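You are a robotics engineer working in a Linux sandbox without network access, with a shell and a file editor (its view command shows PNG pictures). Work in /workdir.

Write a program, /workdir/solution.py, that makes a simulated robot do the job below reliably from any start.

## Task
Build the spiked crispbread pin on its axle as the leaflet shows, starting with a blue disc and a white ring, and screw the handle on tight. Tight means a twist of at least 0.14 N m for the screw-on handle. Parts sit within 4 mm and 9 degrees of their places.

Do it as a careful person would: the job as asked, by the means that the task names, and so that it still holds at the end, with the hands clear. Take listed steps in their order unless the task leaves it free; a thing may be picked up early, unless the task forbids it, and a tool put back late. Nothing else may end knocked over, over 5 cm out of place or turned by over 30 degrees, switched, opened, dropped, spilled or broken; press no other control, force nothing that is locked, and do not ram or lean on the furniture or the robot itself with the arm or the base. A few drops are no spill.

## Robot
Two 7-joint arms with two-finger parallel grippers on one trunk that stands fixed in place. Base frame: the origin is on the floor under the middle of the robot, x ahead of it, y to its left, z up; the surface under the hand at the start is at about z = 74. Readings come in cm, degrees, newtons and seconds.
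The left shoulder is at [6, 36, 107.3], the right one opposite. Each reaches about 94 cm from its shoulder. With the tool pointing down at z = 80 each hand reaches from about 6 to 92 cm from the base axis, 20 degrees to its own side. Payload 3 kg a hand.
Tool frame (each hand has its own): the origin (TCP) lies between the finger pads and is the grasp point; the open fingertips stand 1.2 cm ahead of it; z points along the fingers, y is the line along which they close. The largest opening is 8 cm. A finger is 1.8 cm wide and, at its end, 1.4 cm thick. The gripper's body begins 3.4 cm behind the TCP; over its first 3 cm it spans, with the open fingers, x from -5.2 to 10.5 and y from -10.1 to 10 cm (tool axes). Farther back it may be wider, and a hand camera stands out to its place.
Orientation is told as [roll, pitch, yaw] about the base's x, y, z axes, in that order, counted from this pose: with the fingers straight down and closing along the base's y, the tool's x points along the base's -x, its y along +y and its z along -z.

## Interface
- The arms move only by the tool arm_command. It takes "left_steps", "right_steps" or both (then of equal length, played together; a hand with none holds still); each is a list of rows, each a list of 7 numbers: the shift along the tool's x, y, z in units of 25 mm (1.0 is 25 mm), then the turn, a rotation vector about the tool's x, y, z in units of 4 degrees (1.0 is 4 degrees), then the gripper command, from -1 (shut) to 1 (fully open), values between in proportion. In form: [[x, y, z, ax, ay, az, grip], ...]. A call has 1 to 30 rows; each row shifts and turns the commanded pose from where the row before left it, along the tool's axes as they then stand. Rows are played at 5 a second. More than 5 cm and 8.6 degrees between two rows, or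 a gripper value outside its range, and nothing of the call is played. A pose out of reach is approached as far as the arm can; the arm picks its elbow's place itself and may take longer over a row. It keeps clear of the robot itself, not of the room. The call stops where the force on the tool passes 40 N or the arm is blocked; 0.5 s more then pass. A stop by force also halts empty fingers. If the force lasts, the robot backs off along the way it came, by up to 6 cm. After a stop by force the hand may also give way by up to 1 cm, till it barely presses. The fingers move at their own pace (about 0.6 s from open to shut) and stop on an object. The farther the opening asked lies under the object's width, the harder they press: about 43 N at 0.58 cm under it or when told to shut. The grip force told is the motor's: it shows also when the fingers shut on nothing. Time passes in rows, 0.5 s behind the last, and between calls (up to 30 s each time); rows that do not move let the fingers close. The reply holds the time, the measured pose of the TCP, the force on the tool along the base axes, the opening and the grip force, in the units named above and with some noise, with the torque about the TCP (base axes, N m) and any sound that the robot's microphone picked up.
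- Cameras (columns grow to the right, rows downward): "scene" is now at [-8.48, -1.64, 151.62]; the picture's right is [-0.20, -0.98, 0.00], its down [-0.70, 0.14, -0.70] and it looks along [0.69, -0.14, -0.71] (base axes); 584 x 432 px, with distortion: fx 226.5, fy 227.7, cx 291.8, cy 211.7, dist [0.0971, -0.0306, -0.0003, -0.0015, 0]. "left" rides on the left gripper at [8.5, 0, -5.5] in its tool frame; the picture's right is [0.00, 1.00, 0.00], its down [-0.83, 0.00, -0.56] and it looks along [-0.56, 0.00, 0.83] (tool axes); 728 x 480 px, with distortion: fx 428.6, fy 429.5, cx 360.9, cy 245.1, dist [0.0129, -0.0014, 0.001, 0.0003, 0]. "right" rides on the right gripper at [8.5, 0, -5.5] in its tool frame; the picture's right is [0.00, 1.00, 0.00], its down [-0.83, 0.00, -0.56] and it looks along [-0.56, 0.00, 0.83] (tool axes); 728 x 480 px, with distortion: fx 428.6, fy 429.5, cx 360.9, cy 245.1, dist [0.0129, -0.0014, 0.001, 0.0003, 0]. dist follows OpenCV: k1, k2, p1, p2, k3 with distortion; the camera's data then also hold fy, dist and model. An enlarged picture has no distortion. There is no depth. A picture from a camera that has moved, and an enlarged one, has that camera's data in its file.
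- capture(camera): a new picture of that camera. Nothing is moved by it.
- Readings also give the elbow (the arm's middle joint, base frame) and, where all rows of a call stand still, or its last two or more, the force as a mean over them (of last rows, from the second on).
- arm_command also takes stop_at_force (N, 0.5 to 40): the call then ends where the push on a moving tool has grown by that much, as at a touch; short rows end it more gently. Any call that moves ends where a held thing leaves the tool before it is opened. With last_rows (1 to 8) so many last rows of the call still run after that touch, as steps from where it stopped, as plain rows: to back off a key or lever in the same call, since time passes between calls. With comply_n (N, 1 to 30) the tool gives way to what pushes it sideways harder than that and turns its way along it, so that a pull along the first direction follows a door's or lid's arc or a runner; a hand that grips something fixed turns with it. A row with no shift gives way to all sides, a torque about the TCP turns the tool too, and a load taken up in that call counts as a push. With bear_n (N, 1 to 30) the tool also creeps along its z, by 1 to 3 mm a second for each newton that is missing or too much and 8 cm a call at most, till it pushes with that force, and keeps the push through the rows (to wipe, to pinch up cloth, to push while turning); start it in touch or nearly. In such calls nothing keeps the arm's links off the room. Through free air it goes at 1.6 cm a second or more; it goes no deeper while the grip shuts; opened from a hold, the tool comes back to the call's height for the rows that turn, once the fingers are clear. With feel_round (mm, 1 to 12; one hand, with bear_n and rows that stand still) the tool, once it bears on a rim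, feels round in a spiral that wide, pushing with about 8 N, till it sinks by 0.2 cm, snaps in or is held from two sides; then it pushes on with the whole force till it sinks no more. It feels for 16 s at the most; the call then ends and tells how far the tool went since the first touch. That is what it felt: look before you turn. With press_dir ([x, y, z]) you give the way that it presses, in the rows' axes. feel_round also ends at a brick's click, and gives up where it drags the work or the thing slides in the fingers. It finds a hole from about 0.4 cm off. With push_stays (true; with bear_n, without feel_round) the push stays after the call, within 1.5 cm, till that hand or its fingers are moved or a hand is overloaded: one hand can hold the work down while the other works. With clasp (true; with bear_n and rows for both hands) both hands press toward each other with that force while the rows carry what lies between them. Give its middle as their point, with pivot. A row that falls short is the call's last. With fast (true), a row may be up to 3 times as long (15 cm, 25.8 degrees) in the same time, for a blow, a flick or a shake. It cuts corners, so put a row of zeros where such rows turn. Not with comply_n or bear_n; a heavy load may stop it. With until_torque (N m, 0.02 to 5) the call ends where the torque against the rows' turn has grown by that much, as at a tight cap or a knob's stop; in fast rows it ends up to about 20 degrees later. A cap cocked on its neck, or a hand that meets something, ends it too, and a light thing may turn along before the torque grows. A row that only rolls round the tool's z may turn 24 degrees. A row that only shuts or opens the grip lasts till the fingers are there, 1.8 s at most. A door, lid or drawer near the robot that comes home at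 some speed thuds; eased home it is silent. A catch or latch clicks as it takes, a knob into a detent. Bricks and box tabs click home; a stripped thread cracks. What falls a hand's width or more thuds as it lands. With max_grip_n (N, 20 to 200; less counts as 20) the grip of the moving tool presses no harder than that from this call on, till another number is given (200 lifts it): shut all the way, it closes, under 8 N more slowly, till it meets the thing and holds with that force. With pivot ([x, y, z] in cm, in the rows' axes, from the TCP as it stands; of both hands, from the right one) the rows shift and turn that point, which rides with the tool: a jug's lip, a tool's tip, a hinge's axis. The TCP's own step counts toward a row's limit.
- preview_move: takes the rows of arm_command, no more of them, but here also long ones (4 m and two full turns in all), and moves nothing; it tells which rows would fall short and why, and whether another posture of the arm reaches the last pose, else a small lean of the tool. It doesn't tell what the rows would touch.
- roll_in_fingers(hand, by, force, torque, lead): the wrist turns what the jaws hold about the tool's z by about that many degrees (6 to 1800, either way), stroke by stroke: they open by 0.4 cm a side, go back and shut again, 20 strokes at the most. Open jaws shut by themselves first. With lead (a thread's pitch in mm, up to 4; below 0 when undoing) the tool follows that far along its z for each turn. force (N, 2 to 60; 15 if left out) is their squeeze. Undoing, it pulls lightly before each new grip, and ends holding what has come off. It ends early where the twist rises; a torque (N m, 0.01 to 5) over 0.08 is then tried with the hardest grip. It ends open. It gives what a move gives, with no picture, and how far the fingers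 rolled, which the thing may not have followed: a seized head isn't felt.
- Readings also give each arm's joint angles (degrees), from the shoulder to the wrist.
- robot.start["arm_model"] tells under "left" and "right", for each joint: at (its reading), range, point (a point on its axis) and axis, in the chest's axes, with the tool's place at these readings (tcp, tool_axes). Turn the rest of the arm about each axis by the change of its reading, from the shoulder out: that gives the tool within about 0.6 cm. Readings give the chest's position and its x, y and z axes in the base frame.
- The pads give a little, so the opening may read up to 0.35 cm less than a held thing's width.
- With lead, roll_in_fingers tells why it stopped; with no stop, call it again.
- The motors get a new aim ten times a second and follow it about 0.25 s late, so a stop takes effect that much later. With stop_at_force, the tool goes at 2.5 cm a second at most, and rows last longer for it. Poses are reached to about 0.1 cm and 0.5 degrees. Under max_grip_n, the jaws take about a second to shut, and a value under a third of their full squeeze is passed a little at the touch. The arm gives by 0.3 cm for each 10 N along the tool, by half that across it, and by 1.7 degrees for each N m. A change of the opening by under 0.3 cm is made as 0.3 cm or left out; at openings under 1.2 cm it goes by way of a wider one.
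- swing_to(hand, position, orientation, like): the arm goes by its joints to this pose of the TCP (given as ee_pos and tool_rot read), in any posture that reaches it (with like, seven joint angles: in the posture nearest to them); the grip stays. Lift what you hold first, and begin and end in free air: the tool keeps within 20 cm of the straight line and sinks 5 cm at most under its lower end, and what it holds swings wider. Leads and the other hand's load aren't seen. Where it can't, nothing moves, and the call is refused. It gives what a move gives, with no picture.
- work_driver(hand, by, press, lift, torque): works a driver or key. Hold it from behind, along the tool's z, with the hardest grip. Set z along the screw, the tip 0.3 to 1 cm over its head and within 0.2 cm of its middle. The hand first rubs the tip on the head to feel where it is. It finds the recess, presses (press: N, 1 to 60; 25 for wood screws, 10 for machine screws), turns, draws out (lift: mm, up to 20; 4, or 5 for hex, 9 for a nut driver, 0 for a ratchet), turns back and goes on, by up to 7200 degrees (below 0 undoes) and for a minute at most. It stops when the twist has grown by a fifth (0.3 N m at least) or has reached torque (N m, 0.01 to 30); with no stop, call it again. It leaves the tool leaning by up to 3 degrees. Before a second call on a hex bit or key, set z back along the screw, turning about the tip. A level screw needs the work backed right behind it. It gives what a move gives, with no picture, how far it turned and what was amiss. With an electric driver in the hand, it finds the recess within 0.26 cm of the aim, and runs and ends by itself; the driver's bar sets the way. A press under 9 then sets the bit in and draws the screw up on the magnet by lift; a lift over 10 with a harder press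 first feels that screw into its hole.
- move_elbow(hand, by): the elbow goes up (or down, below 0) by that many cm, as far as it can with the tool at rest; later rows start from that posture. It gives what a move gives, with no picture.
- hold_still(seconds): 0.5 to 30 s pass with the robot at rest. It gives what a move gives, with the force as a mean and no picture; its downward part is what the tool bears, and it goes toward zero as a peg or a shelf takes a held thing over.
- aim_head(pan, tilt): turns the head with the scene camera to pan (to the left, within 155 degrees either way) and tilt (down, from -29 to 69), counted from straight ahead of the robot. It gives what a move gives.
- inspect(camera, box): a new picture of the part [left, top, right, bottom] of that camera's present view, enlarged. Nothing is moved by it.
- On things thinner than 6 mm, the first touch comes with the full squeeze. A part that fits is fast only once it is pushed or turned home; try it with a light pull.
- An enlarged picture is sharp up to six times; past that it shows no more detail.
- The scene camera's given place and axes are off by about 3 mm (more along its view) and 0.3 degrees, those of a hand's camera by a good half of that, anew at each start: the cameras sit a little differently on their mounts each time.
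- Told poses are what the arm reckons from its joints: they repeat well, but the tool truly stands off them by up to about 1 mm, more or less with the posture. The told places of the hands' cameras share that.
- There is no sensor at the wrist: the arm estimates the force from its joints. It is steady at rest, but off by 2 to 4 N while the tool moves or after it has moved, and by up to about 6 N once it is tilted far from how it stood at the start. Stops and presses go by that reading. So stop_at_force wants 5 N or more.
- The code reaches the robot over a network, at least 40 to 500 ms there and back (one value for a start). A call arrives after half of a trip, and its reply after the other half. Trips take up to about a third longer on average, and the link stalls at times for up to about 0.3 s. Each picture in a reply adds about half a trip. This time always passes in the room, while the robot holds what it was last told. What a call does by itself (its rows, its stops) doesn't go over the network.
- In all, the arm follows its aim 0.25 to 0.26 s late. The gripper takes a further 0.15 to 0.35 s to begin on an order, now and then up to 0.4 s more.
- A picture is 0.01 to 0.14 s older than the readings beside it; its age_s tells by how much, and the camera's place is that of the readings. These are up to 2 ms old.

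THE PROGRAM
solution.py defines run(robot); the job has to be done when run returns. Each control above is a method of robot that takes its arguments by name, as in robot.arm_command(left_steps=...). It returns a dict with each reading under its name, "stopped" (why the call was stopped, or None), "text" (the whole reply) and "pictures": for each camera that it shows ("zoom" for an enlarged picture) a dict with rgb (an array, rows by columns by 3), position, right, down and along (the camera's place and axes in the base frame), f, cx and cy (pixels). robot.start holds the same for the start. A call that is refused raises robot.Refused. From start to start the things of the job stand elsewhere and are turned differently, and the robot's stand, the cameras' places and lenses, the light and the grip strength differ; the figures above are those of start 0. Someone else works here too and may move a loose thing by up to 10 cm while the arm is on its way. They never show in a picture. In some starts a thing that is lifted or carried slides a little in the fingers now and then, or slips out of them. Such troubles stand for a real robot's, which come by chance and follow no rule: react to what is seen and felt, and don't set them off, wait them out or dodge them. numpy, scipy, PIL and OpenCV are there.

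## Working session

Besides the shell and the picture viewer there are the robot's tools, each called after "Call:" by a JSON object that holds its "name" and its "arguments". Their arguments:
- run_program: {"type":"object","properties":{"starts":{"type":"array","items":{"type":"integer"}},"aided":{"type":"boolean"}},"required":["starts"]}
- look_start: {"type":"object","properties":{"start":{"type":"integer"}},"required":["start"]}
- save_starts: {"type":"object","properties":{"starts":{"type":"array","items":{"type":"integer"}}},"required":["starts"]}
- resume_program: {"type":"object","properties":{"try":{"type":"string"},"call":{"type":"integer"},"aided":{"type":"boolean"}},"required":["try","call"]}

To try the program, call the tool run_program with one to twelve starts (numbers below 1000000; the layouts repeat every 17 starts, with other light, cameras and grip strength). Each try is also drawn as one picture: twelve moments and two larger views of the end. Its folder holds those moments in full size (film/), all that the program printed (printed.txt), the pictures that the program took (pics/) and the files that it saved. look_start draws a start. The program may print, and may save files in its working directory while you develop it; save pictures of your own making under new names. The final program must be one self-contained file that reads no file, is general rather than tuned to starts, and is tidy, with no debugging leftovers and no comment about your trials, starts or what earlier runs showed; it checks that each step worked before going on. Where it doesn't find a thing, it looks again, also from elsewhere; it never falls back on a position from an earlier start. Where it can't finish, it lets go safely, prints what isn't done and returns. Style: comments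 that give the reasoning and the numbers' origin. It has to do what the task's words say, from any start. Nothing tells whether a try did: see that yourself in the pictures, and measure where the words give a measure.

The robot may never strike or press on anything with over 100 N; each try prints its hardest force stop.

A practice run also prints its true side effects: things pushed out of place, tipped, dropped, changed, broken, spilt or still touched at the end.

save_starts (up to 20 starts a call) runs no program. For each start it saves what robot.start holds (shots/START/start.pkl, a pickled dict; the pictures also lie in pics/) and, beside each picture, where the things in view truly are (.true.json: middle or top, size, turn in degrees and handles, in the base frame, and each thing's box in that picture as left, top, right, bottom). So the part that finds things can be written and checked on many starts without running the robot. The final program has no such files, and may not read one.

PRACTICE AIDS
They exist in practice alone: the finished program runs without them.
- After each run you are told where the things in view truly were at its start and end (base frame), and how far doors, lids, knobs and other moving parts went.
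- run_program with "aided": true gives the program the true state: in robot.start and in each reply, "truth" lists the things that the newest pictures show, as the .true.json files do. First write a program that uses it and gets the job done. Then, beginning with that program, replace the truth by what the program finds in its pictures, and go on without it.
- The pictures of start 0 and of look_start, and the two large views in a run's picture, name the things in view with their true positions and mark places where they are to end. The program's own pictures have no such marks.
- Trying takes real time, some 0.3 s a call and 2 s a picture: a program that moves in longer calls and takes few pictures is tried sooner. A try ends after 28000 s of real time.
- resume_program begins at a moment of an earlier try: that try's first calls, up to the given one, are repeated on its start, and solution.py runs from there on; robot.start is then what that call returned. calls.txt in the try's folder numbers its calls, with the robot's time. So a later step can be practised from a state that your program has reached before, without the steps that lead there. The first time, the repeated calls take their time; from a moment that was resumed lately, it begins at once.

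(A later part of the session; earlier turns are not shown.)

Call:
{"name": "run_program", "arguments": {"starts": [0,4,5,9,11,12,15,16], "aided": true}}

```text
start 0: the program ran to its end; ended at 18 s after 17 calls; force stops 0; side effects: none; picture: runs/007_start0/film.png
truly, at the start (base frame, cm): end disc middle [80.3, 8.5, 74.4], turned 1.0 degrees; white spiked ring middle [48.6, -25.9, 74.5], turned -150.0 degrees; ring spacer middle [71.8, 4.7, 74.4], turned -93.0 degrees; green spiked ring middle [88.7, -7.1, 74.5], turned 15.0 degrees; ring spacer middle [83.5, -19.4, 74.4], turned 19.0 degrees; white spiked ring middle [65.5, -22.1, 74.5], turned -18.0 degrees; ring spacer middle [77.6, -2.6, 74.4], turned -30.0 degrees; green spiked ring middle [64.5, 1.2, 74.5], turned -170.0 degrees; ring spacer middle [60.9, -12.4, 74.4], turned -169.0 degrees; white spiked ring middle [60.1, -33.3, 74.5], turned 111.0 degrees; ring spacer middle [64.4, 9.1, 74.4], turned -67.0 degrees; green spiked ring middle [55.6, -3.0, 74.5], turned 114.0 degrees; end disc middle [77.4, -44.3, 74.4], turned -124.0 degrees; screw-on handle middle [78.9, -30.0, 75.5], turned -143.0 degrees; pin axle middle [72.0, -10.0, 85.4], turned -90.0 degrees
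truly, at the end (base frame, cm): end disc middle [80.3, 8.5, 74.4], turned 1.0 degrees; white spiked ring middle [48.6, -25.9, 74.5], turned -150.0 degrees; ring spacer middle [71.8, 4.7, 74.4], turned -93.0 degrees; green spiked ring middle [88.7, -7.1, 74.5], turned 15.0 degrees; ring spacer middle [83.5, -19.4, 74.4], turned 19.0 degrees; white spiked ring middle [65.5, -22.1, 74.5], turned -18.0 degrees; ring spacer middle [77.6, -2.6, 74.4], turned -30.0 degrees; green spiked ring middle [64.5, 1.2, 74.5], turned -170.0 degrees; ring spacer middle [60.9, -12.4, 74.4], turned -169.0 degrees; white spiked ring middle [60.1, -33.3, 74.5], turned 111.0 degrees; ring spacer middle [64.4, 9.1, 74.4], turned -67.0 degrees; green spiked ring middle [55.6, -3.0, 74.5], turned 114.0 degrees; end disc middle [77.4, -44.3, 74.4], turned -124.0 degrees; screw-on handle middle [78.9, -30.0, 75.5], turned -143.0 degrees; pin axle middle [72.0, -10.0, 85.4], turned -90.0 degrees; crispbread pin leaflet middle [105.1, -8.4, 87.3], turned -93.0 degrees

start 4: the program ran to its end; ended at 17 s after 17 calls; force stops 0; side effects: none; picture: runs/007_start4/film.png
truly, at the start (base frame, cm): end disc middle [82.7, 27.2, 74.4], turned 5.0 degrees; white spiked ring middle [68.6, -27.4, 74.5], turned 123.0 degrees; ring spacer middle [63.4, 18.1, 74.4], turned 132.0 degrees; green spiked ring middle [47.3, 24.0, 74.5], turned -107.0 degrees; ring spacer middle [77.1, -11.8, 74.4], turned -138.0 degrees; white spiked ring middle [69.2, -14.2, 74.5], turned 14.0 degrees; ring spacer middle [75.4, -3.4, 74.4], turned 94.0 degrees; green spiked ring middle [54.6, 0.5, 74.5], turned -140.0 degrees; ring spacer middle [53.7, -28.9, 74.4], turned 108.0 degrees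; white spiked ring middle [63.1, -37.3, 74.5], turned 35.0 degrees; ring spacer middle [56.2, 35.7, 74.4], turned -114.0 degrees; green spiked ring middle [70.3, 7.8, 74.5], turned 88.0 degrees; end disc middle [88.4, -38.8, 74.4], turned 141.0 degrees; screw-on handle middle [80.6, -25.9, 75.5], turned -123.0 degrees; pin axle middle [67.0, -5.0, 85.4], turned -90.0 degrees
truly, at the end (base frame, cm): end disc middle [82.7, 27.2, 74.4], turned 5.0 degrees; white spiked ring middle [68.6, -27.4, 74.5], turned 123.0 degrees; ring spacer middle [63.4, 18.1, 74.4], turned 132.0 degrees; green spiked ring middle [47.3, 24.0, 74.5], turned -107.0 degrees; ring spacer middle [77.1, -11.8, 74.4], turned -138.0 degrees; white spiked ring middle [69.2, -14.2, 74.5], turned 14.0 degrees; ring spacer middle [75.4, -3.4, 74.4], turned 94.0 degrees; green spiked ring middle [54.6, 0.5, 74.5], turned -140.0 degrees; ring spacer middle [53.7, -28.9, 74.4], turned 108.0 degrees; white spiked ring middle [63.1, -37.3, 74.5], turned 35.0 degrees; ring spacer middle [56.2, 35.7, 74.4], turned -114.0 degrees; green spiked ring middle [70.3, 7.8, 74.5], turned 88.0 degrees; end disc middle [88.4, -38.8, 74.4], turned 141.0 degrees; screw-on handle middle [80.6, -25.9, 75.5], turned -123.0 degrees; pin axle middle [67.0, -5.0, 85.4], turned -90.0 degrees; crispbread pin leaflet middle [99.1, 0.8, 87.3], turned -93.0 degrees

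start 5: the program ran to its end; ended at 25 s after 17 calls; force stops 0; side effects: none; picture: runs/007_start5/film.png
truly, at the start (base frame, cm): end disc middle [46.1, 5.6, 74.4], turned -75.0 degrees; white spiked ring middle [75.8, -30.3, 74.5], turned 123.0 degrees; ring spacer middle [69.7, -20.6, 74.4], turned -143.0 degrees; green spiked ring middle [54.3, -20.8, 74.5], turned 51.0 degrees; ring spacer middle [70.6, -46.5, 74.4], turned -44.0 degrees; white spiked ring middle [64.3, -34.0, 74.5], turned -31.0 degrees; ring spacer middle [62.2, 24.1, 74.4], turned -152.0 degrees; green spiked ring middle [55.0, 10.7, 74.5], turned 75.0 degrees; ring spacer middle [80.0, -10.5, 74.4], turned 140.0 degrees; white spiked ring middle [70.1, -10.3, 74.5], turned 59.0 degrees; ring spacer middle [34.6, 9.7, 74.4], turned 51.0 degrees; green spiked ring middle [68.0, 15.7, 74.5], turned -126.0 degrees; end disc middle [50.0, -38.3, 74.4], turned 152.0 degrees; screw-on handle middle [72.5, -1.0, 75.5], turned -136.0 degrees; pin axle middle [62.0, -10.0, 85.4], turned -90.0 degrees
truly, at the end (base frame, cm): end disc middle [46.1, 5.6, 74.4], turned -75.0 degrees; white spiked ring middle [75.8, -30.3, 74.5], turned 123.0 degrees; ring spacer middle [69.7, -20.6, 74.4], turned -143.0 degrees; green spiked ring middle [54.3, -20.8, 74.5], turned 51.0 degrees; ring spacer middle [70.6, -46.5, 74.4], turned -44.0 degrees; white spiked ring middle [64.3, -34.0, 74.5], turned -31.0 degrees; ring spacer middle [62.2, 24.1, 74.4], turned -152.0 degrees; green spiked ring middle [55.0, 10.7, 74.5], turned 75.0 degrees; ring spacer middle [80.0, -10.5, 74.4], turned 140.0 degrees; white spiked ring middle [70.1, -10.3, 74.5], turned 59.0 degrees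; ring spacer middle [34.6, 9.7, 74.4], turned 51.0 degrees; green spiked ring middle [68.0, 15.7, 74.5], turned -126.0 degrees; end disc middle [50.0, -38.3, 74.4], turned 152.0 degrees; screw-on handle middle [72.5, -1.0, 75.5], turned -136.0 degrees; pin axle middle [62.0, -10.0, 85.4], turned -90.0 degrees; crispbread pin leaflet middle [95.3, -13.5, 87.3], turned -88.0 degrees

start 9: the program ran to its end; ended at 16 s after 17 calls; force stops 0; side effects: none; picture: runs/007_start9/film.png
truly, at the start (base frame, cm): end disc middle [63.4, 7.8, 74.4], turned 109.0 degrees; white spiked ring middle [74.0, -25.8, 74.5], turned 145.0 degrees; ring spacer middle [73.9, -14.8, 74.4], turned 3.0 degrees; green spiked ring middle [44.9, -4.1, 74.5], turned -162.0 degrees; ring spacer middle [55.8, -17.6, 74.4], turned 126.0 degrees; white spiked ring middle [55.5, -38.4, 74.5], turned 39.0 degrees; ring spacer middle [69.0, 33.1, 74.4], turned -154.0 degrees; green spiked ring middle [73.6, 15.0, 74.5], turned 115.0 degrees; ring spacer middle [52.6, -28.8, 74.4], turned -86.0 degrees; white spiked ring middle [82.0, -36.0, 74.5], turned 84.0 degrees; ring spacer middle [60.8, 21.1, 74.4], turned -10.0 degrees; green spiked ring middle [47.9, 7.4, 74.5], turned 124.0 degrees; end disc middle [70.0, -37.3, 74.4], turned 123.0 degrees; screw-on handle middle [46.5, -15.4, 75.5], turned -46.0 degrees; pin axle middle [62.0, -10.0, 85.4], turned -90.0 degrees
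truly, at the end (base frame, cm): end disc middle [63.4, 7.8, 74.4], turned 109.0 degrees; white spiked ring middle [74.0, -25.8, 74.5], turned 145.0 degrees; ring spacer middle [73.9, -14.8, 74.4], turned 3.0 degrees; green spiked ring middle [44.9, -4.1, 74.5], turned -162.0 degrees; ring spacer middle [55.8, -17.6, 74.4], turned 126.0 degrees; white spiked ring middle [55.5, -38.4, 74.5], turned 39.0 degrees; ring spacer middle [69.0, 33.1, 74.4], turned -154.0 degrees; green spiked ring middle [73.6, 15.0, 74.5], turned 115.0 degrees; ring spacer middle [52.6, -28.8, 74.4], turned -86.0 degrees; white spiked ring middle [82.0, -36.0, 74.5], turned 84.0 degrees; ring spacer middle [60.8, 21.1, 74.4], turned -10.0 degrees; green spiked ring middle [47.9, 7.4, 74.5], turned 124.0 degrees; end disc middle [70.0, -37.3, 74.4], turned 123.0 degrees; screw-on handle middle [46.5, -15.4, 75.5], turned -46.0 degrees; pin axle middle [62.0, -10.0, 85.4], turned -90.0 degrees; crispbread pin leaflet middle [91.8, -8.8, 87.3], turned -95.0 degrees

start 11: the program ran to its end; ended at 23 s after 17 calls; force stops 0; side effects: none; picture: runs/007_start11/film.png
truly, at the start (base frame, cm): end disc middle [81.5, 15.8, 74.4], turned -7.0 degrees; white spiked ring middle [54.6, 0.1, 74.5], turned -107.0 degrees; ring spacer middle [77.4, 24.9, 74.4], turned 158.0 degrees; green spiked ring middle [54.5, 29.0, 74.5], turned 175.0 degrees; ring spacer middle [72.4, -19.3, 74.4], turned 115.0 degrees; white spiked ring middle [77.8, -27.5, 74.5], turned -86.0 degrees; ring spacer middle [83.4, 37.6, 74.4], turned -65.0 degrees; green spiked ring middle [83.0, -10.5, 74.5], turned 128.0 degrees; ring spacer middle [57.0, -24.6, 74.4], turned 15.0 degrees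; white spiked ring middle [72.9, -10.1, 74.5], turned -121.0 degrees; ring spacer middle [62.6, 3.2, 74.4], turned -65.0 degrees; green spiked ring middle [85.6, 25.4, 74.5], turned -44.0 degrees; end disc middle [75.5, -36.2, 74.4], turned 53.0 degrees; screw-on handle middle [87.2, -29.6, 75.5], turned 63.0 degrees; pin axle middle [72.0, 0.0, 85.4], turned -90.0 degrees
truly, at the end (base frame, cm): end disc middle [81.5, 15.8, 74.4], turned -7.0 degrees; white spiked ring middle [54.6, 0.1, 74.5], turned -107.0 degrees; ring spacer middle [77.4, 24.9, 74.4], turned 158.0 degrees; green spiked ring middle [54.5, 29.0, 74.5], turned 175.0 degrees; ring spacer middle [72.4, -19.3, 74.4], turned 115.0 degrees; white spiked ring middle [77.8, -27.5, 74.5], turned -86.0 degrees; ring spacer middle [83.4, 37.6, 74.4], turned -65.0 degrees; green spiked ring middle [83.0, -10.5, 74.5], turned 128.0 degrees; ring spacer middle [57.0, -24.6, 74.4], turned 15.0 degrees; white spiked ring middle [72.9, -10.1, 74.5], turned -121.0 degrees; ring spacer middle [62.6, 3.2, 74.4], turned -65.0 degrees; green spiked ring middle [85.6, 25.4, 74.5], turned -44.0 degrees; end disc middle [75.5, -36.2, 74.4], turned 53.0 degrees; screw-on handle middle [87.2, -29.6, 75.5], turned 63.0 degrees; pin axle middle [72.0, 0.0, 85.4], turned -90.0 degrees; crispbread pin leaflet middle [103.1, 7.5, 87.3], turned -93.0 degrees

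start 12: the program ran to its end; ended at 23 s after 17 calls; force stops 0; side effects: none; picture: runs/007_start12/film.png
truly, at the start (base frame, cm): end disc middle [65.7, 28.4, 74.4], turned 153.0 degrees; white spiked ring middle [38.1, -14.2, 74.5], turned 174.0 degrees; ring spacer middle [54.4, 7.0, 74.4], turned -90.0 degrees; green spiked ring middle [71.0, 11.5, 74.5], turned 101.0 degrees; ring spacer middle [72.4, 3.6, 74.4], turned -136.0 degrees; white spiked ring middle [72.3, -35.2, 74.5], turned 78.0 degrees; ring spacer middle [57.4, -22.2, 74.4], turned -146.0 degrees; green spiked ring middle [43.9, -3.9, 74.5], turned 1.0 degrees; ring spacer middle [49.9, -38.3, 74.4], turned 29.0 degrees; white spiked ring middle [33.2, -24.7, 74.5], turned -149.0 degrees; ring spacer middle [73.7, -12.9, 74.4], turned -178.0 degrees; green spiked ring middle [69.1, -4.8, 74.5], turned 80.0 degrees; end disc middle [49.1, -23.8, 74.4], turned 146.0 degrees; screw-on handle middle [67.2, -18.4, 75.5], turned 7.0 degrees; pin axle middle [57.0, -10.0, 85.4], turned -90.0 degrees
truly, at the end (base frame, cm): end disc middle [65.7, 28.4, 74.4], turned 153.0 degrees; white spiked ring middle [38.1, -14.2, 74.5], turned 174.0 degrees; ring spacer middle [54.4, 7.0, 74.4], turned -90.0 degrees; green spiked ring middle [71.0, 11.5, 74.5], turned 101.0 degrees; ring spacer middle [72.4, 3.6, 74.4], turned -136.0 degrees; white spiked ring middle [72.3, -35.2, 74.5], turned 78.0 degrees; ring spacer middle [57.4, -22.2, 74.4], turned -146.0 degrees; green spiked ring middle [43.9, -3.9, 74.5], turned 1.0 degrees; ring spacer middle [49.9, -38.3, 74.4], turned 29.0 degrees; white spiked ring middle [33.2, -24.7, 74.5], turned -149.0 degrees; ring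 spacer middle [73.7, -12.9, 74.4], turned -178.0 degrees; green spiked ring middle [69.1, -4.8, 74.5], turned 80.0 degrees; end disc middle [49.1, -23.8, 74.4], turned 146.0 degrees; screw-on handle middle [67.2, -18.4, 75.5], turned 7.0 degrees; pin axle middle [57.0, -10.0, 85.4], turned -90.0 degrees; crispbread pin leaflet middle [90.1, -19.9, 87.3], turned -87.0 degrees

start 15: the program ran to its end; ended at 16 s after 17 calls; force stops 0; side effects: none; picture: runs/007_start15/film.png
truly, at the start (base frame, cm): end disc middle [58.7, 19.8, 74.4], turned 31.0 degrees; white spiked ring middle [46.2, -43.7, 74.5], turned 113.0 degrees; ring spacer middle [79.3, -8.9, 74.4], turned -22.0 degrees; green spiked ring middle [39.3, 6.4, 74.5], turned -94.0 degrees; ring spacer middle [58.2, -40.7, 74.4], turned 114.0 degrees; white spiked ring middle [44.7, -15.4, 74.5], turned 84.0 degrees; ring spacer middle [53.3, 2.3, 74.4], turned 140.0 degrees; green spiked ring middle [71.5, 17.9, 74.5], turned 137.0 degrees; ring spacer middle [78.3, -34.8, 74.4], turned 26.0 degrees; white spiked ring middle [65.8, -28.6, 74.5], turned 14.0 degrees; ring spacer middle [64.5, 8.9, 74.4], turned 105.0 degrees; green spiked ring middle [74.7, -15.6, 74.5], turned -1.0 degrees; end disc middle [40.0, -32.6, 74.4], turned -150.0 degrees; screw-on handle middle [69.6, -4.2, 75.5], turned -29.0 degrees; pin axle middle [62.0, -10.0, 85.4], turned -90.0 degrees
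truly, at the end (base frame, cm): end disc middle [58.7, 19.8, 74.4], turned 31.0 degrees; white spiked ring middle [46.2, -43.7, 74.5], turned 113.0 degrees; ring spacer middle [79.3, -8.9, 74.4], turned -22.0 degrees; green spiked ring middle [39.3, 6.4, 74.5], turned -94.0 degrees; ring spacer middle [58.2, -40.7, 74.4], turned 114.0 degrees; white spiked ring middle [44.7, -15.4, 74.5], turned 84.0 degrees; ring spacer middle [53.3, 2.3, 74.4], turned 140.0 degrees; green spiked ring middle [71.5, 17.9, 74.5], turned 137.0 degrees; ring spacer middle [78.3, -34.8, 74.4], turned 26.0 degrees; white spiked ring middle [65.8, -28.6, 74.5], turned 14.0 degrees; ring spacer middle [64.5, 8.9, 74.4], turned 105.0 degrees; green spiked ring middle [74.7, -15.6, 74.5], turned -1.0 degrees; end disc middle [40.0, -32.6, 74.4], turned -150.0 degrees; screw-on handle middle [69.6, -4.2, 75.5], turned -29.0 degrees; pin axle middle [62.0, -10.0, 85.4], turned -90.0 degrees; crispbread pin leaflet middle [93.8, -11.6, 87.3], turned -92.0 degrees

start 16: the program ran to its end; ended at 19 s after 17 calls; force stops 0; side effects: none; picture: runs/007_start16/film.png
truly, at the start (base frame, cm): end disc middle [67.8, 29.5, 74.4], turned 75.0 degrees; white spiked ring middle [68.5, 12.4, 74.5], turned -48.0 degrees; ring spacer middle [78.1, 19.8, 74.4], turned -103.0 degrees; green spiked ring middle [51.5, 17.8, 74.5], turned -173.0 degrees; ring spacer middle [83.7, 7.2, 74.4], turned -111.0 degrees; white spiked ring middle [63.9, -25.3, 74.5], turned 96.0 degrees; ring spacer middle [85.6, 33.0, 74.4], turned 30.0 degrees; green spiked ring middle [86.7, -1.0, 74.5], turned -173.0 degrees; ring spacer middle [77.1, -26.4, 74.4], turned -142.0 degrees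; white spiked ring middle [53.1, 8.8, 74.5], turned -13.0 degrees; ring spacer middle [76.3, 36.7, 74.4], turned -9.0 degrees; green spiked ring middle [86.0, 20.8, 74.5], turned 51.0 degrees; end disc middle [59.0, -1.1, 74.4], turned -39.0 degrees; screw-on handle middle [82.0, -14.9, 75.5], turned -164.0 degrees; pin axle middle [72.0, 0.0, 85.4], turned -90.0 degrees
truly, at the end (base frame, cm): end disc middle [67.8, 29.5, 74.4], turned 75.0 degrees; white spiked ring middle [68.5, 12.4, 74.5], turned -48.0 degrees; ring spacer middle [78.1, 19.8, 74.4], turned -103.0 degrees; green spiked ring middle [51.5, 17.8, 74.5], turned -173.0 degrees; ring spacer middle [83.7, 7.2, 74.4], turned -111.0 degrees; white spiked ring middle [63.9, -25.3, 74.5], turned 96.0 degrees; ring spacer middle [85.6, 33.0, 74.4], turned 30.0 degrees; green spiked ring middle [86.7, -1.0, 74.5], turned -173.0 degrees; ring spacer middle [77.1, -26.4, 74.4], turned -142.0 degrees; white spiked ring middle [53.1, 8.8, 74.5], turned -13.0 degrees; ring spacer middle [76.3, 36.7, 74.4], turned -9.0 degrees; green spiked ring middle [86.0, 20.8, 74.5], turned 51.0 degrees; end disc middle [59.0, -1.1, 74.4], turned -39.0 degrees; screw-on handle middle [82.0, -14.9, 75.5], turned -164.0 degrees; pin axle middle [72.0, 0.0, 85.4], turned -90.0 degrees; crispbread pin leaflet middle [105.0, 9.5, 87.3], turned -90.0 degrees
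```

```bash
cd /workdir && ls -la . dev && cat dev/kin.py && cat dev/base.py && cat dev/util.py && cat dev/e5.py
```

```text
.:
total 40
drwxr-xr-x  7 agent agent 4096 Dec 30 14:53 .
drwxr-xr-x 22 root  root  4096 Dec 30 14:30 ..
drwxr-xr-x  2 agent agent 4096 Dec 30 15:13 dev
drwxr-xr-x  2 agent agent 4096 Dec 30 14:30 pics
drwxr-xr-x 15 agent agent 4096 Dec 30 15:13 runs
drwxr-xr-x 19 agent agent 4096 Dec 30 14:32 shots
-rw-r--r--  1 agent agent 6905 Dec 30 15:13 solution.py
drwxr-xr-x  3 agent agent 4096 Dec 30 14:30 start0

dev:
total 64
drwxr-xr-x 2 agent agent 4096 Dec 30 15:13 .
drwxr-xr-x 7 agent agent 4096 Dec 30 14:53 ..
-rw-r--r-- 1 agent agent 2684 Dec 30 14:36 base.py
-rw-r--r-- 1 agent agent  830 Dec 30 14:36 e1.py
-rw-r--r-- 1 agent agent 1689 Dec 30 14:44 e2.py
-rw-r--r-- 1 agent agent 1278 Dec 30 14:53 e3.py
-rw-r--r-- 1 agent agent 2361 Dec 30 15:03 e4.py
-rw-r--r-- 1 agent agent 1216 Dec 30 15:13 e5.py
-rw-r--r-- 1 agent agent 2292 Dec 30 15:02 feas.py
-rw-r--r-- 1 agent agent 2696 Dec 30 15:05 feas2.py
-rw-r--r-- 1 agent agent 2736 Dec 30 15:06 feas3.py
-rw-r--r-- 1 agent agent 3005 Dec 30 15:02 kin.py
-rw-r--r-- 1 agent agent 1050 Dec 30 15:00 kin0.py
-rw-r--r-- 1 agent agent  517 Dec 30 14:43 mont.py
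-rw-r--r-- 1 agent agent 1397 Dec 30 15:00 ov.py
-rw-r--r-- 1 agent agent 1048 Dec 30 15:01 util.py
import numpy as np, cv2
from scipy.spatial.transform import Rotation
UP=np.array([0,0,1.]); DOWN=np.diag([-1.,1,-1])
def turn(axis,deg):
    v=np.radians(deg)[...,None]*axis if np.ndim(deg) else np.radians(deg)*np.asarray(axis,float)
    return Rotation.from_rotvec(v).as_matrix()
def tool(yaw,tilt=0.): return turn(UP,yaw)@turn(np.array([0,1.,0]),tilt)@DOWN
def mv(R,v): return (R@v[...,None])[...,0]
class Arm:
    def __init__(s,hand,start):
        m=start['arm_model'][hand]; chest=np.array(start['chest position'])
        s.hand=hand; s.side=1 if hand=='left' else -1
        s.q0=np.array(m['at']); s.lim=np.array(m['range']); s.P=np.array(m['point'])+chest; s.A=np.array(m['axis']); s.A/=np.linalg.norm(s.A,axis=1)[:,None]
        s.tcp=np.array(m['tcp'])+chest; s.R=np.array(m['tool_axes']).T
    def fk(s,q):
        R=np.tile(np.eye(3),(len(q),1,1)); t=np.zeros((len(q),3)); P=[];A=[]
        for i in range(7):
            P.append(R@s.P[i]+t); A.append(R@s.A[i])
            R=R@turn(s.A[i],q[:,i]-s.q0[i]); t=P[-1]-R@s.P[i]
        return R@s.tcp+t,R@s.R,np.stack(P,1),np.stack(A,1)
    def ik(s,p,R,q,free,it):
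        q=q.copy()
        for _ in range(it):
            p0,R0,P,A=s.fk(q)
            e=np.hstack([(p-p0)/100,Rotation.from_matrix(R@R0.transpose(0,2,1)).as_rotvec()*.3])
            J=np.concatenate([np.cross(A,p0[:,None]-P)/100,A*.3],2).transpose(0,2,1)*free
            d=mv(J.transpose(0,2,1),np.linalg.solve(J@J.transpose(0,2,1)+1e-5*np.eye(6),e[...,None])[...,0])
            d=np.degrees(d); q+=d/np.maximum(1,abs(d).max(1,keepdims=True)/25)
            q[:,3]=np.maximum(q[:,3],30)
        return q,np.linalg.norm(e,axis=1)<1e-3
    def posture(s,p,R,swivel):
        n=len(p); q=np.tile([0,35.,0,85,0,60,0],(n,1)); d=p-s.P[0]
        q[:,0]=-s.side*np.degrees(np.arctan2(d[:,1],d[:,0]))-swivel*.7; q[:,2]=swivel
        yaw=np.degrees(np.arctan2(-R[:,0,1],R[:,1,1]))
        q[:,6]=(q[:,0]+swivel*.7+s.side*yaw+225)%360-225
        q,ok=s.ik(p,R,q,np.array([1,1,0,1,1,1,1]),14)
        q[:,6]=(q[:,6]+225)%360-225
        return q,ok&s.inside(q)
    def inside(s,q): return ((q>s.lim[:,0]+6)&(q<s.lim[:,1]-6)).all(1)&(q[:,3]>36)
    def spheres(s,q,w):
        p,R,P,A=s.fk(q); W=P[:,5]; inner=-s.side*A[:,5]
        fore=A[:,4]*np.sign((A[:,4]*(P[:,3]-W)).sum(1))[:,None]
        C=[W+inner*a+fore*t for a,t,r in WR]; rad=[r for a,t,r in WR]
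        H=np.array(HAND+[(x,sg*(w/2+y),z,r) for sg in(-1,1) for x,y,z,r in FING])
        return np.concatenate([np.stack(C,1),p[:,None]+np.einsum('nij,kj->nki',R,H[:,:3])],1),np.r_[rad,H[:,3]]
WR=[(-1,0,5),(2.5,0,5.3),(5.5,0,5.3),(8.3,0,5.2),(9,6,4.2),(9,10,3.7),(8,14,3.7),(5,18,5),(0,22,6),(0,28,6)]
HAND=[(0,0,-t,4.7) for t in(12,15,18,21,24)]+[(0,y,z,r) for y in np.linspace(-8.3,8.3,9) for z,r in((-5.6,2.4),(-8.6,2.8))]+[(-3.8,0,-5.9,2.1),(-3.8,0,-7.6,2.1),(9.2,0,-6.4,1.8),(6.5,0,-7.8,1.2),(0,7.2,-12.5,3.2),(0,-7.2,-12.5,3.2)]
FING=[(x,.7,z,.75) for x in(-.3,.3) for z in(.45,-.4)]+[(0,1.6,-1.8,1.1),(0,2,-3,1.1)]
import numpy as np, cv2, pickle
from scipy.spatial.transform import Rotation as Rot
R0=np.diag([-1.,1,-1])
def rpy(r,p,y): return Rot.from_euler('xyz',[r,p,y],degrees=True).as_matrix()@R0
def down(yaw,tilt=0): return Rot.from_euler('z',yaw,degrees=True).as_matrix()@Rot.from_euler('y',tilt,degrees=True).as_matrix()@R0
class B:
    def __init__(s,robot):
        s.r=robot; s.s=dict(robot.start); s.g={'left':1,'right':1}
    def upd(s,r):
        s.s.update({k:v for k,v in r.items()}); return r
    def pose(s,h): return np.array(s.s[h+'_ee_pos']), rpy(*s.s[h+'_tool_rot'])
    def rows(s,h,p,R,step=3.,turn=7.,g=None):
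        p0,Ra=s.pose(h); p=np.array(p,float)
        if R is None: R=Ra
        w=Rot.from_matrix(Ra.T@R).as_rotvec()
        n=max(1,int(np.ceil(max(np.linalg.norm(p-p0)/step,np.degrees(np.linalg.norm(w))/turn))))
        rows=[]
        for i in range(n):
            Ri=Ra@Rot.from_rotvec(w*i/n).as_matrix()
            rows.append(list(Ri.T@(p-p0)/n/2.5)+list(np.degrees(w)/n/4)+[s.g[h] if g is None else g])
        return [[float(v) for v in r] for r in rows]
    def move(s,h,p,R=None,step=3.,turn=7.,**kw):
        rows=s.rows(h,p,R,step,turn)
        for i in range(0,len(rows),30):
            r=s.upd(s.r.arm_command(**{h+'_steps':rows[i:i+30]},**kw))
            if r['stopped']: break
        s.show(h,'move->%s'%np.round(p,2),r); return r
    def grip(s,h,w,n=1,**kw):
        s.g[h]=w/4-1
        r=s.upd(s.r.arm_command(**{h+'_steps':[[0,0,0,0,0,0,s.g[h]]]*n},**kw)); s.show(h,'grip %.1f'%w,r); return r
    def show(s,h,t,r):
        known={'stopped','text','time_s','chest position','chest axes','head pan, tilt','truth','pictures'}
        ex={k:v for k,v in r.items() if k not in known and not k.startswith(('left_','right_')) and 'joints allow' not in k}
        print(r.get('time_s'),h,t,r[h+'_ee_pos'],r[h+'_tool_rot'],'F',r[h+'_force'],'T',r[h+'_wrist_torque'],'w',r[h+'_gripper_width'],r[h+'_finger_force'],'q',r[h+'_joint angles'],r['stopped'] or '',ex or '')
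    def cap(s,c):
        r=s.r.capture(camera=c); s.last=r; return r['pictures'][c]
    def zoom(s,c,cam,P,rad):
        d=np.array(P)-cam['position']; z=d@cam['along']
        u=cam['cx']+cam['f']*(d@cam['right'])/z; v=cam['cy']+cam['f']*(d@cam['down'])/z
        H,W=cam['rgb'].shape[:2]
        hh=rad*cam['f']/z; hw=hh*W/H
        box=[int(max(0,u-hw)),int(max(0,v-hh)),int(min(W,u+hw)),int(min(H,v+hh))]
        r=s.r.inspect(camera=c,box=box); s.last=r; return r['pictures']['zoom']
def truth(r,name): return [t for t in r['truth'] if t['name']==name]
CAM=np.array([8.5,0,-5.5]); AL=np.array([-.563,0,.8266])
def look_pose(P,R,dist): return np.array(P)-R@(CAM+AL*dist)
import json,cv2,numpy as np
def load(f):
    c=json.load(open(f.replace('.png','.json'))); c={k:(np.array(v) if isinstance(v,list) else v) for k,v in c.items()}
    c['rgb']=cv2.imread(f)[...,::-1].copy(); return c
def rect(c,z,x0,x1,y0,y1,s):
    from kin0 import project
    X,Y=np.meshgrid(np.arange(x0,x1,1/s),np.arange(y0,y1,1/s))
    u,_=project(c,np.stack([X.ravel(),Y.ravel(),np.full(X.size,z)],-1)); u=u.reshape(X.shape+(2,)).astype(np.float32)
    return cv2.remap(c['rgb'],u[...,0],u[...,1],cv2.INTER_LINEAR)
def ray(c,u,v):
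    if 'dist' in c:
        K=np.array([[c['f'],0,c['cx']],[0,c['fy'],c['cy']],[0,0,1]]); x,y=cv2.undistortPoints(np.array([[[u,v]]],float),K,c['dist'])[0,0]
    else: x,y=(u-c['cx'])/c['f'],(v-c['cy'])/c['f']
    return c['along']+x*c['right']+y*c['down']
def onz(c,u,v,z):
    d=ray(c,u,v); return c['position']+d*(z-c['position'][2])/d[2]
def onx(c,u,v,x):
    d=ray(c,u,v); return c['position']+d*(x-c['position'][0])/d[0]
def ony(c,u,v,y):
    d=ray(c,u,v); return c['position']+d*(y-c['position'][1])/d[1]
def run(robot):
    b=B(robot); arms={h:Arm(h,robot.start) for h in('left','right')}; log=[]
    def swing(h,p,R,sw=0):
        q,ok=arms[h].posture(np.array([p],float),R[None],np.array([sw],float))
        e=Rot.from_matrix(R@R0.T).as_euler('xyz',degrees=True)
        b.upd(robot.swing_to(hand=h,position=[float(v) for v in p],orientation=e.tolist(),like=q[0].tolist()))
    def keep(tag,h,r,key): log.append((tag,h,r['pictures'][key],r.get('truth'),b.s[h+'_gripper_width']))
    for tag,x,z,t in(('near',44,108,28),('far',60,108,0)):
        for h,s in(('left',1),('right',-1)): swing(h,[x,25*s,z],down(0,t))
        for h in arms:
            keep(tag,h,robot.capture(camera=h),h)
            if tag=='near': keep('fingers',h,robot.inspect(camera=h,box=[100,330,630,480]),'zoom')
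    ax=np.array([t for l in log for t in l[3] if t['name']=='pin axle'][0]['centre'])
    h,o=('left','right') if ax[1]>0 else ('right','left'); s=arms[h].side
    swing(o,[44,-45*s,108],down(0))
    for yaw in(0,-90*s,-180*s):
        swing(h,[ax[0],ax[1],103],down(yaw)); keep('axle',h,robot.inspect(camera=h,box=[220,20,510,290]),'zoom')
    st={k:v for k,v in robot.start.items()}
    pickle.dump((st,log),open('log.pkl','wb'))
```

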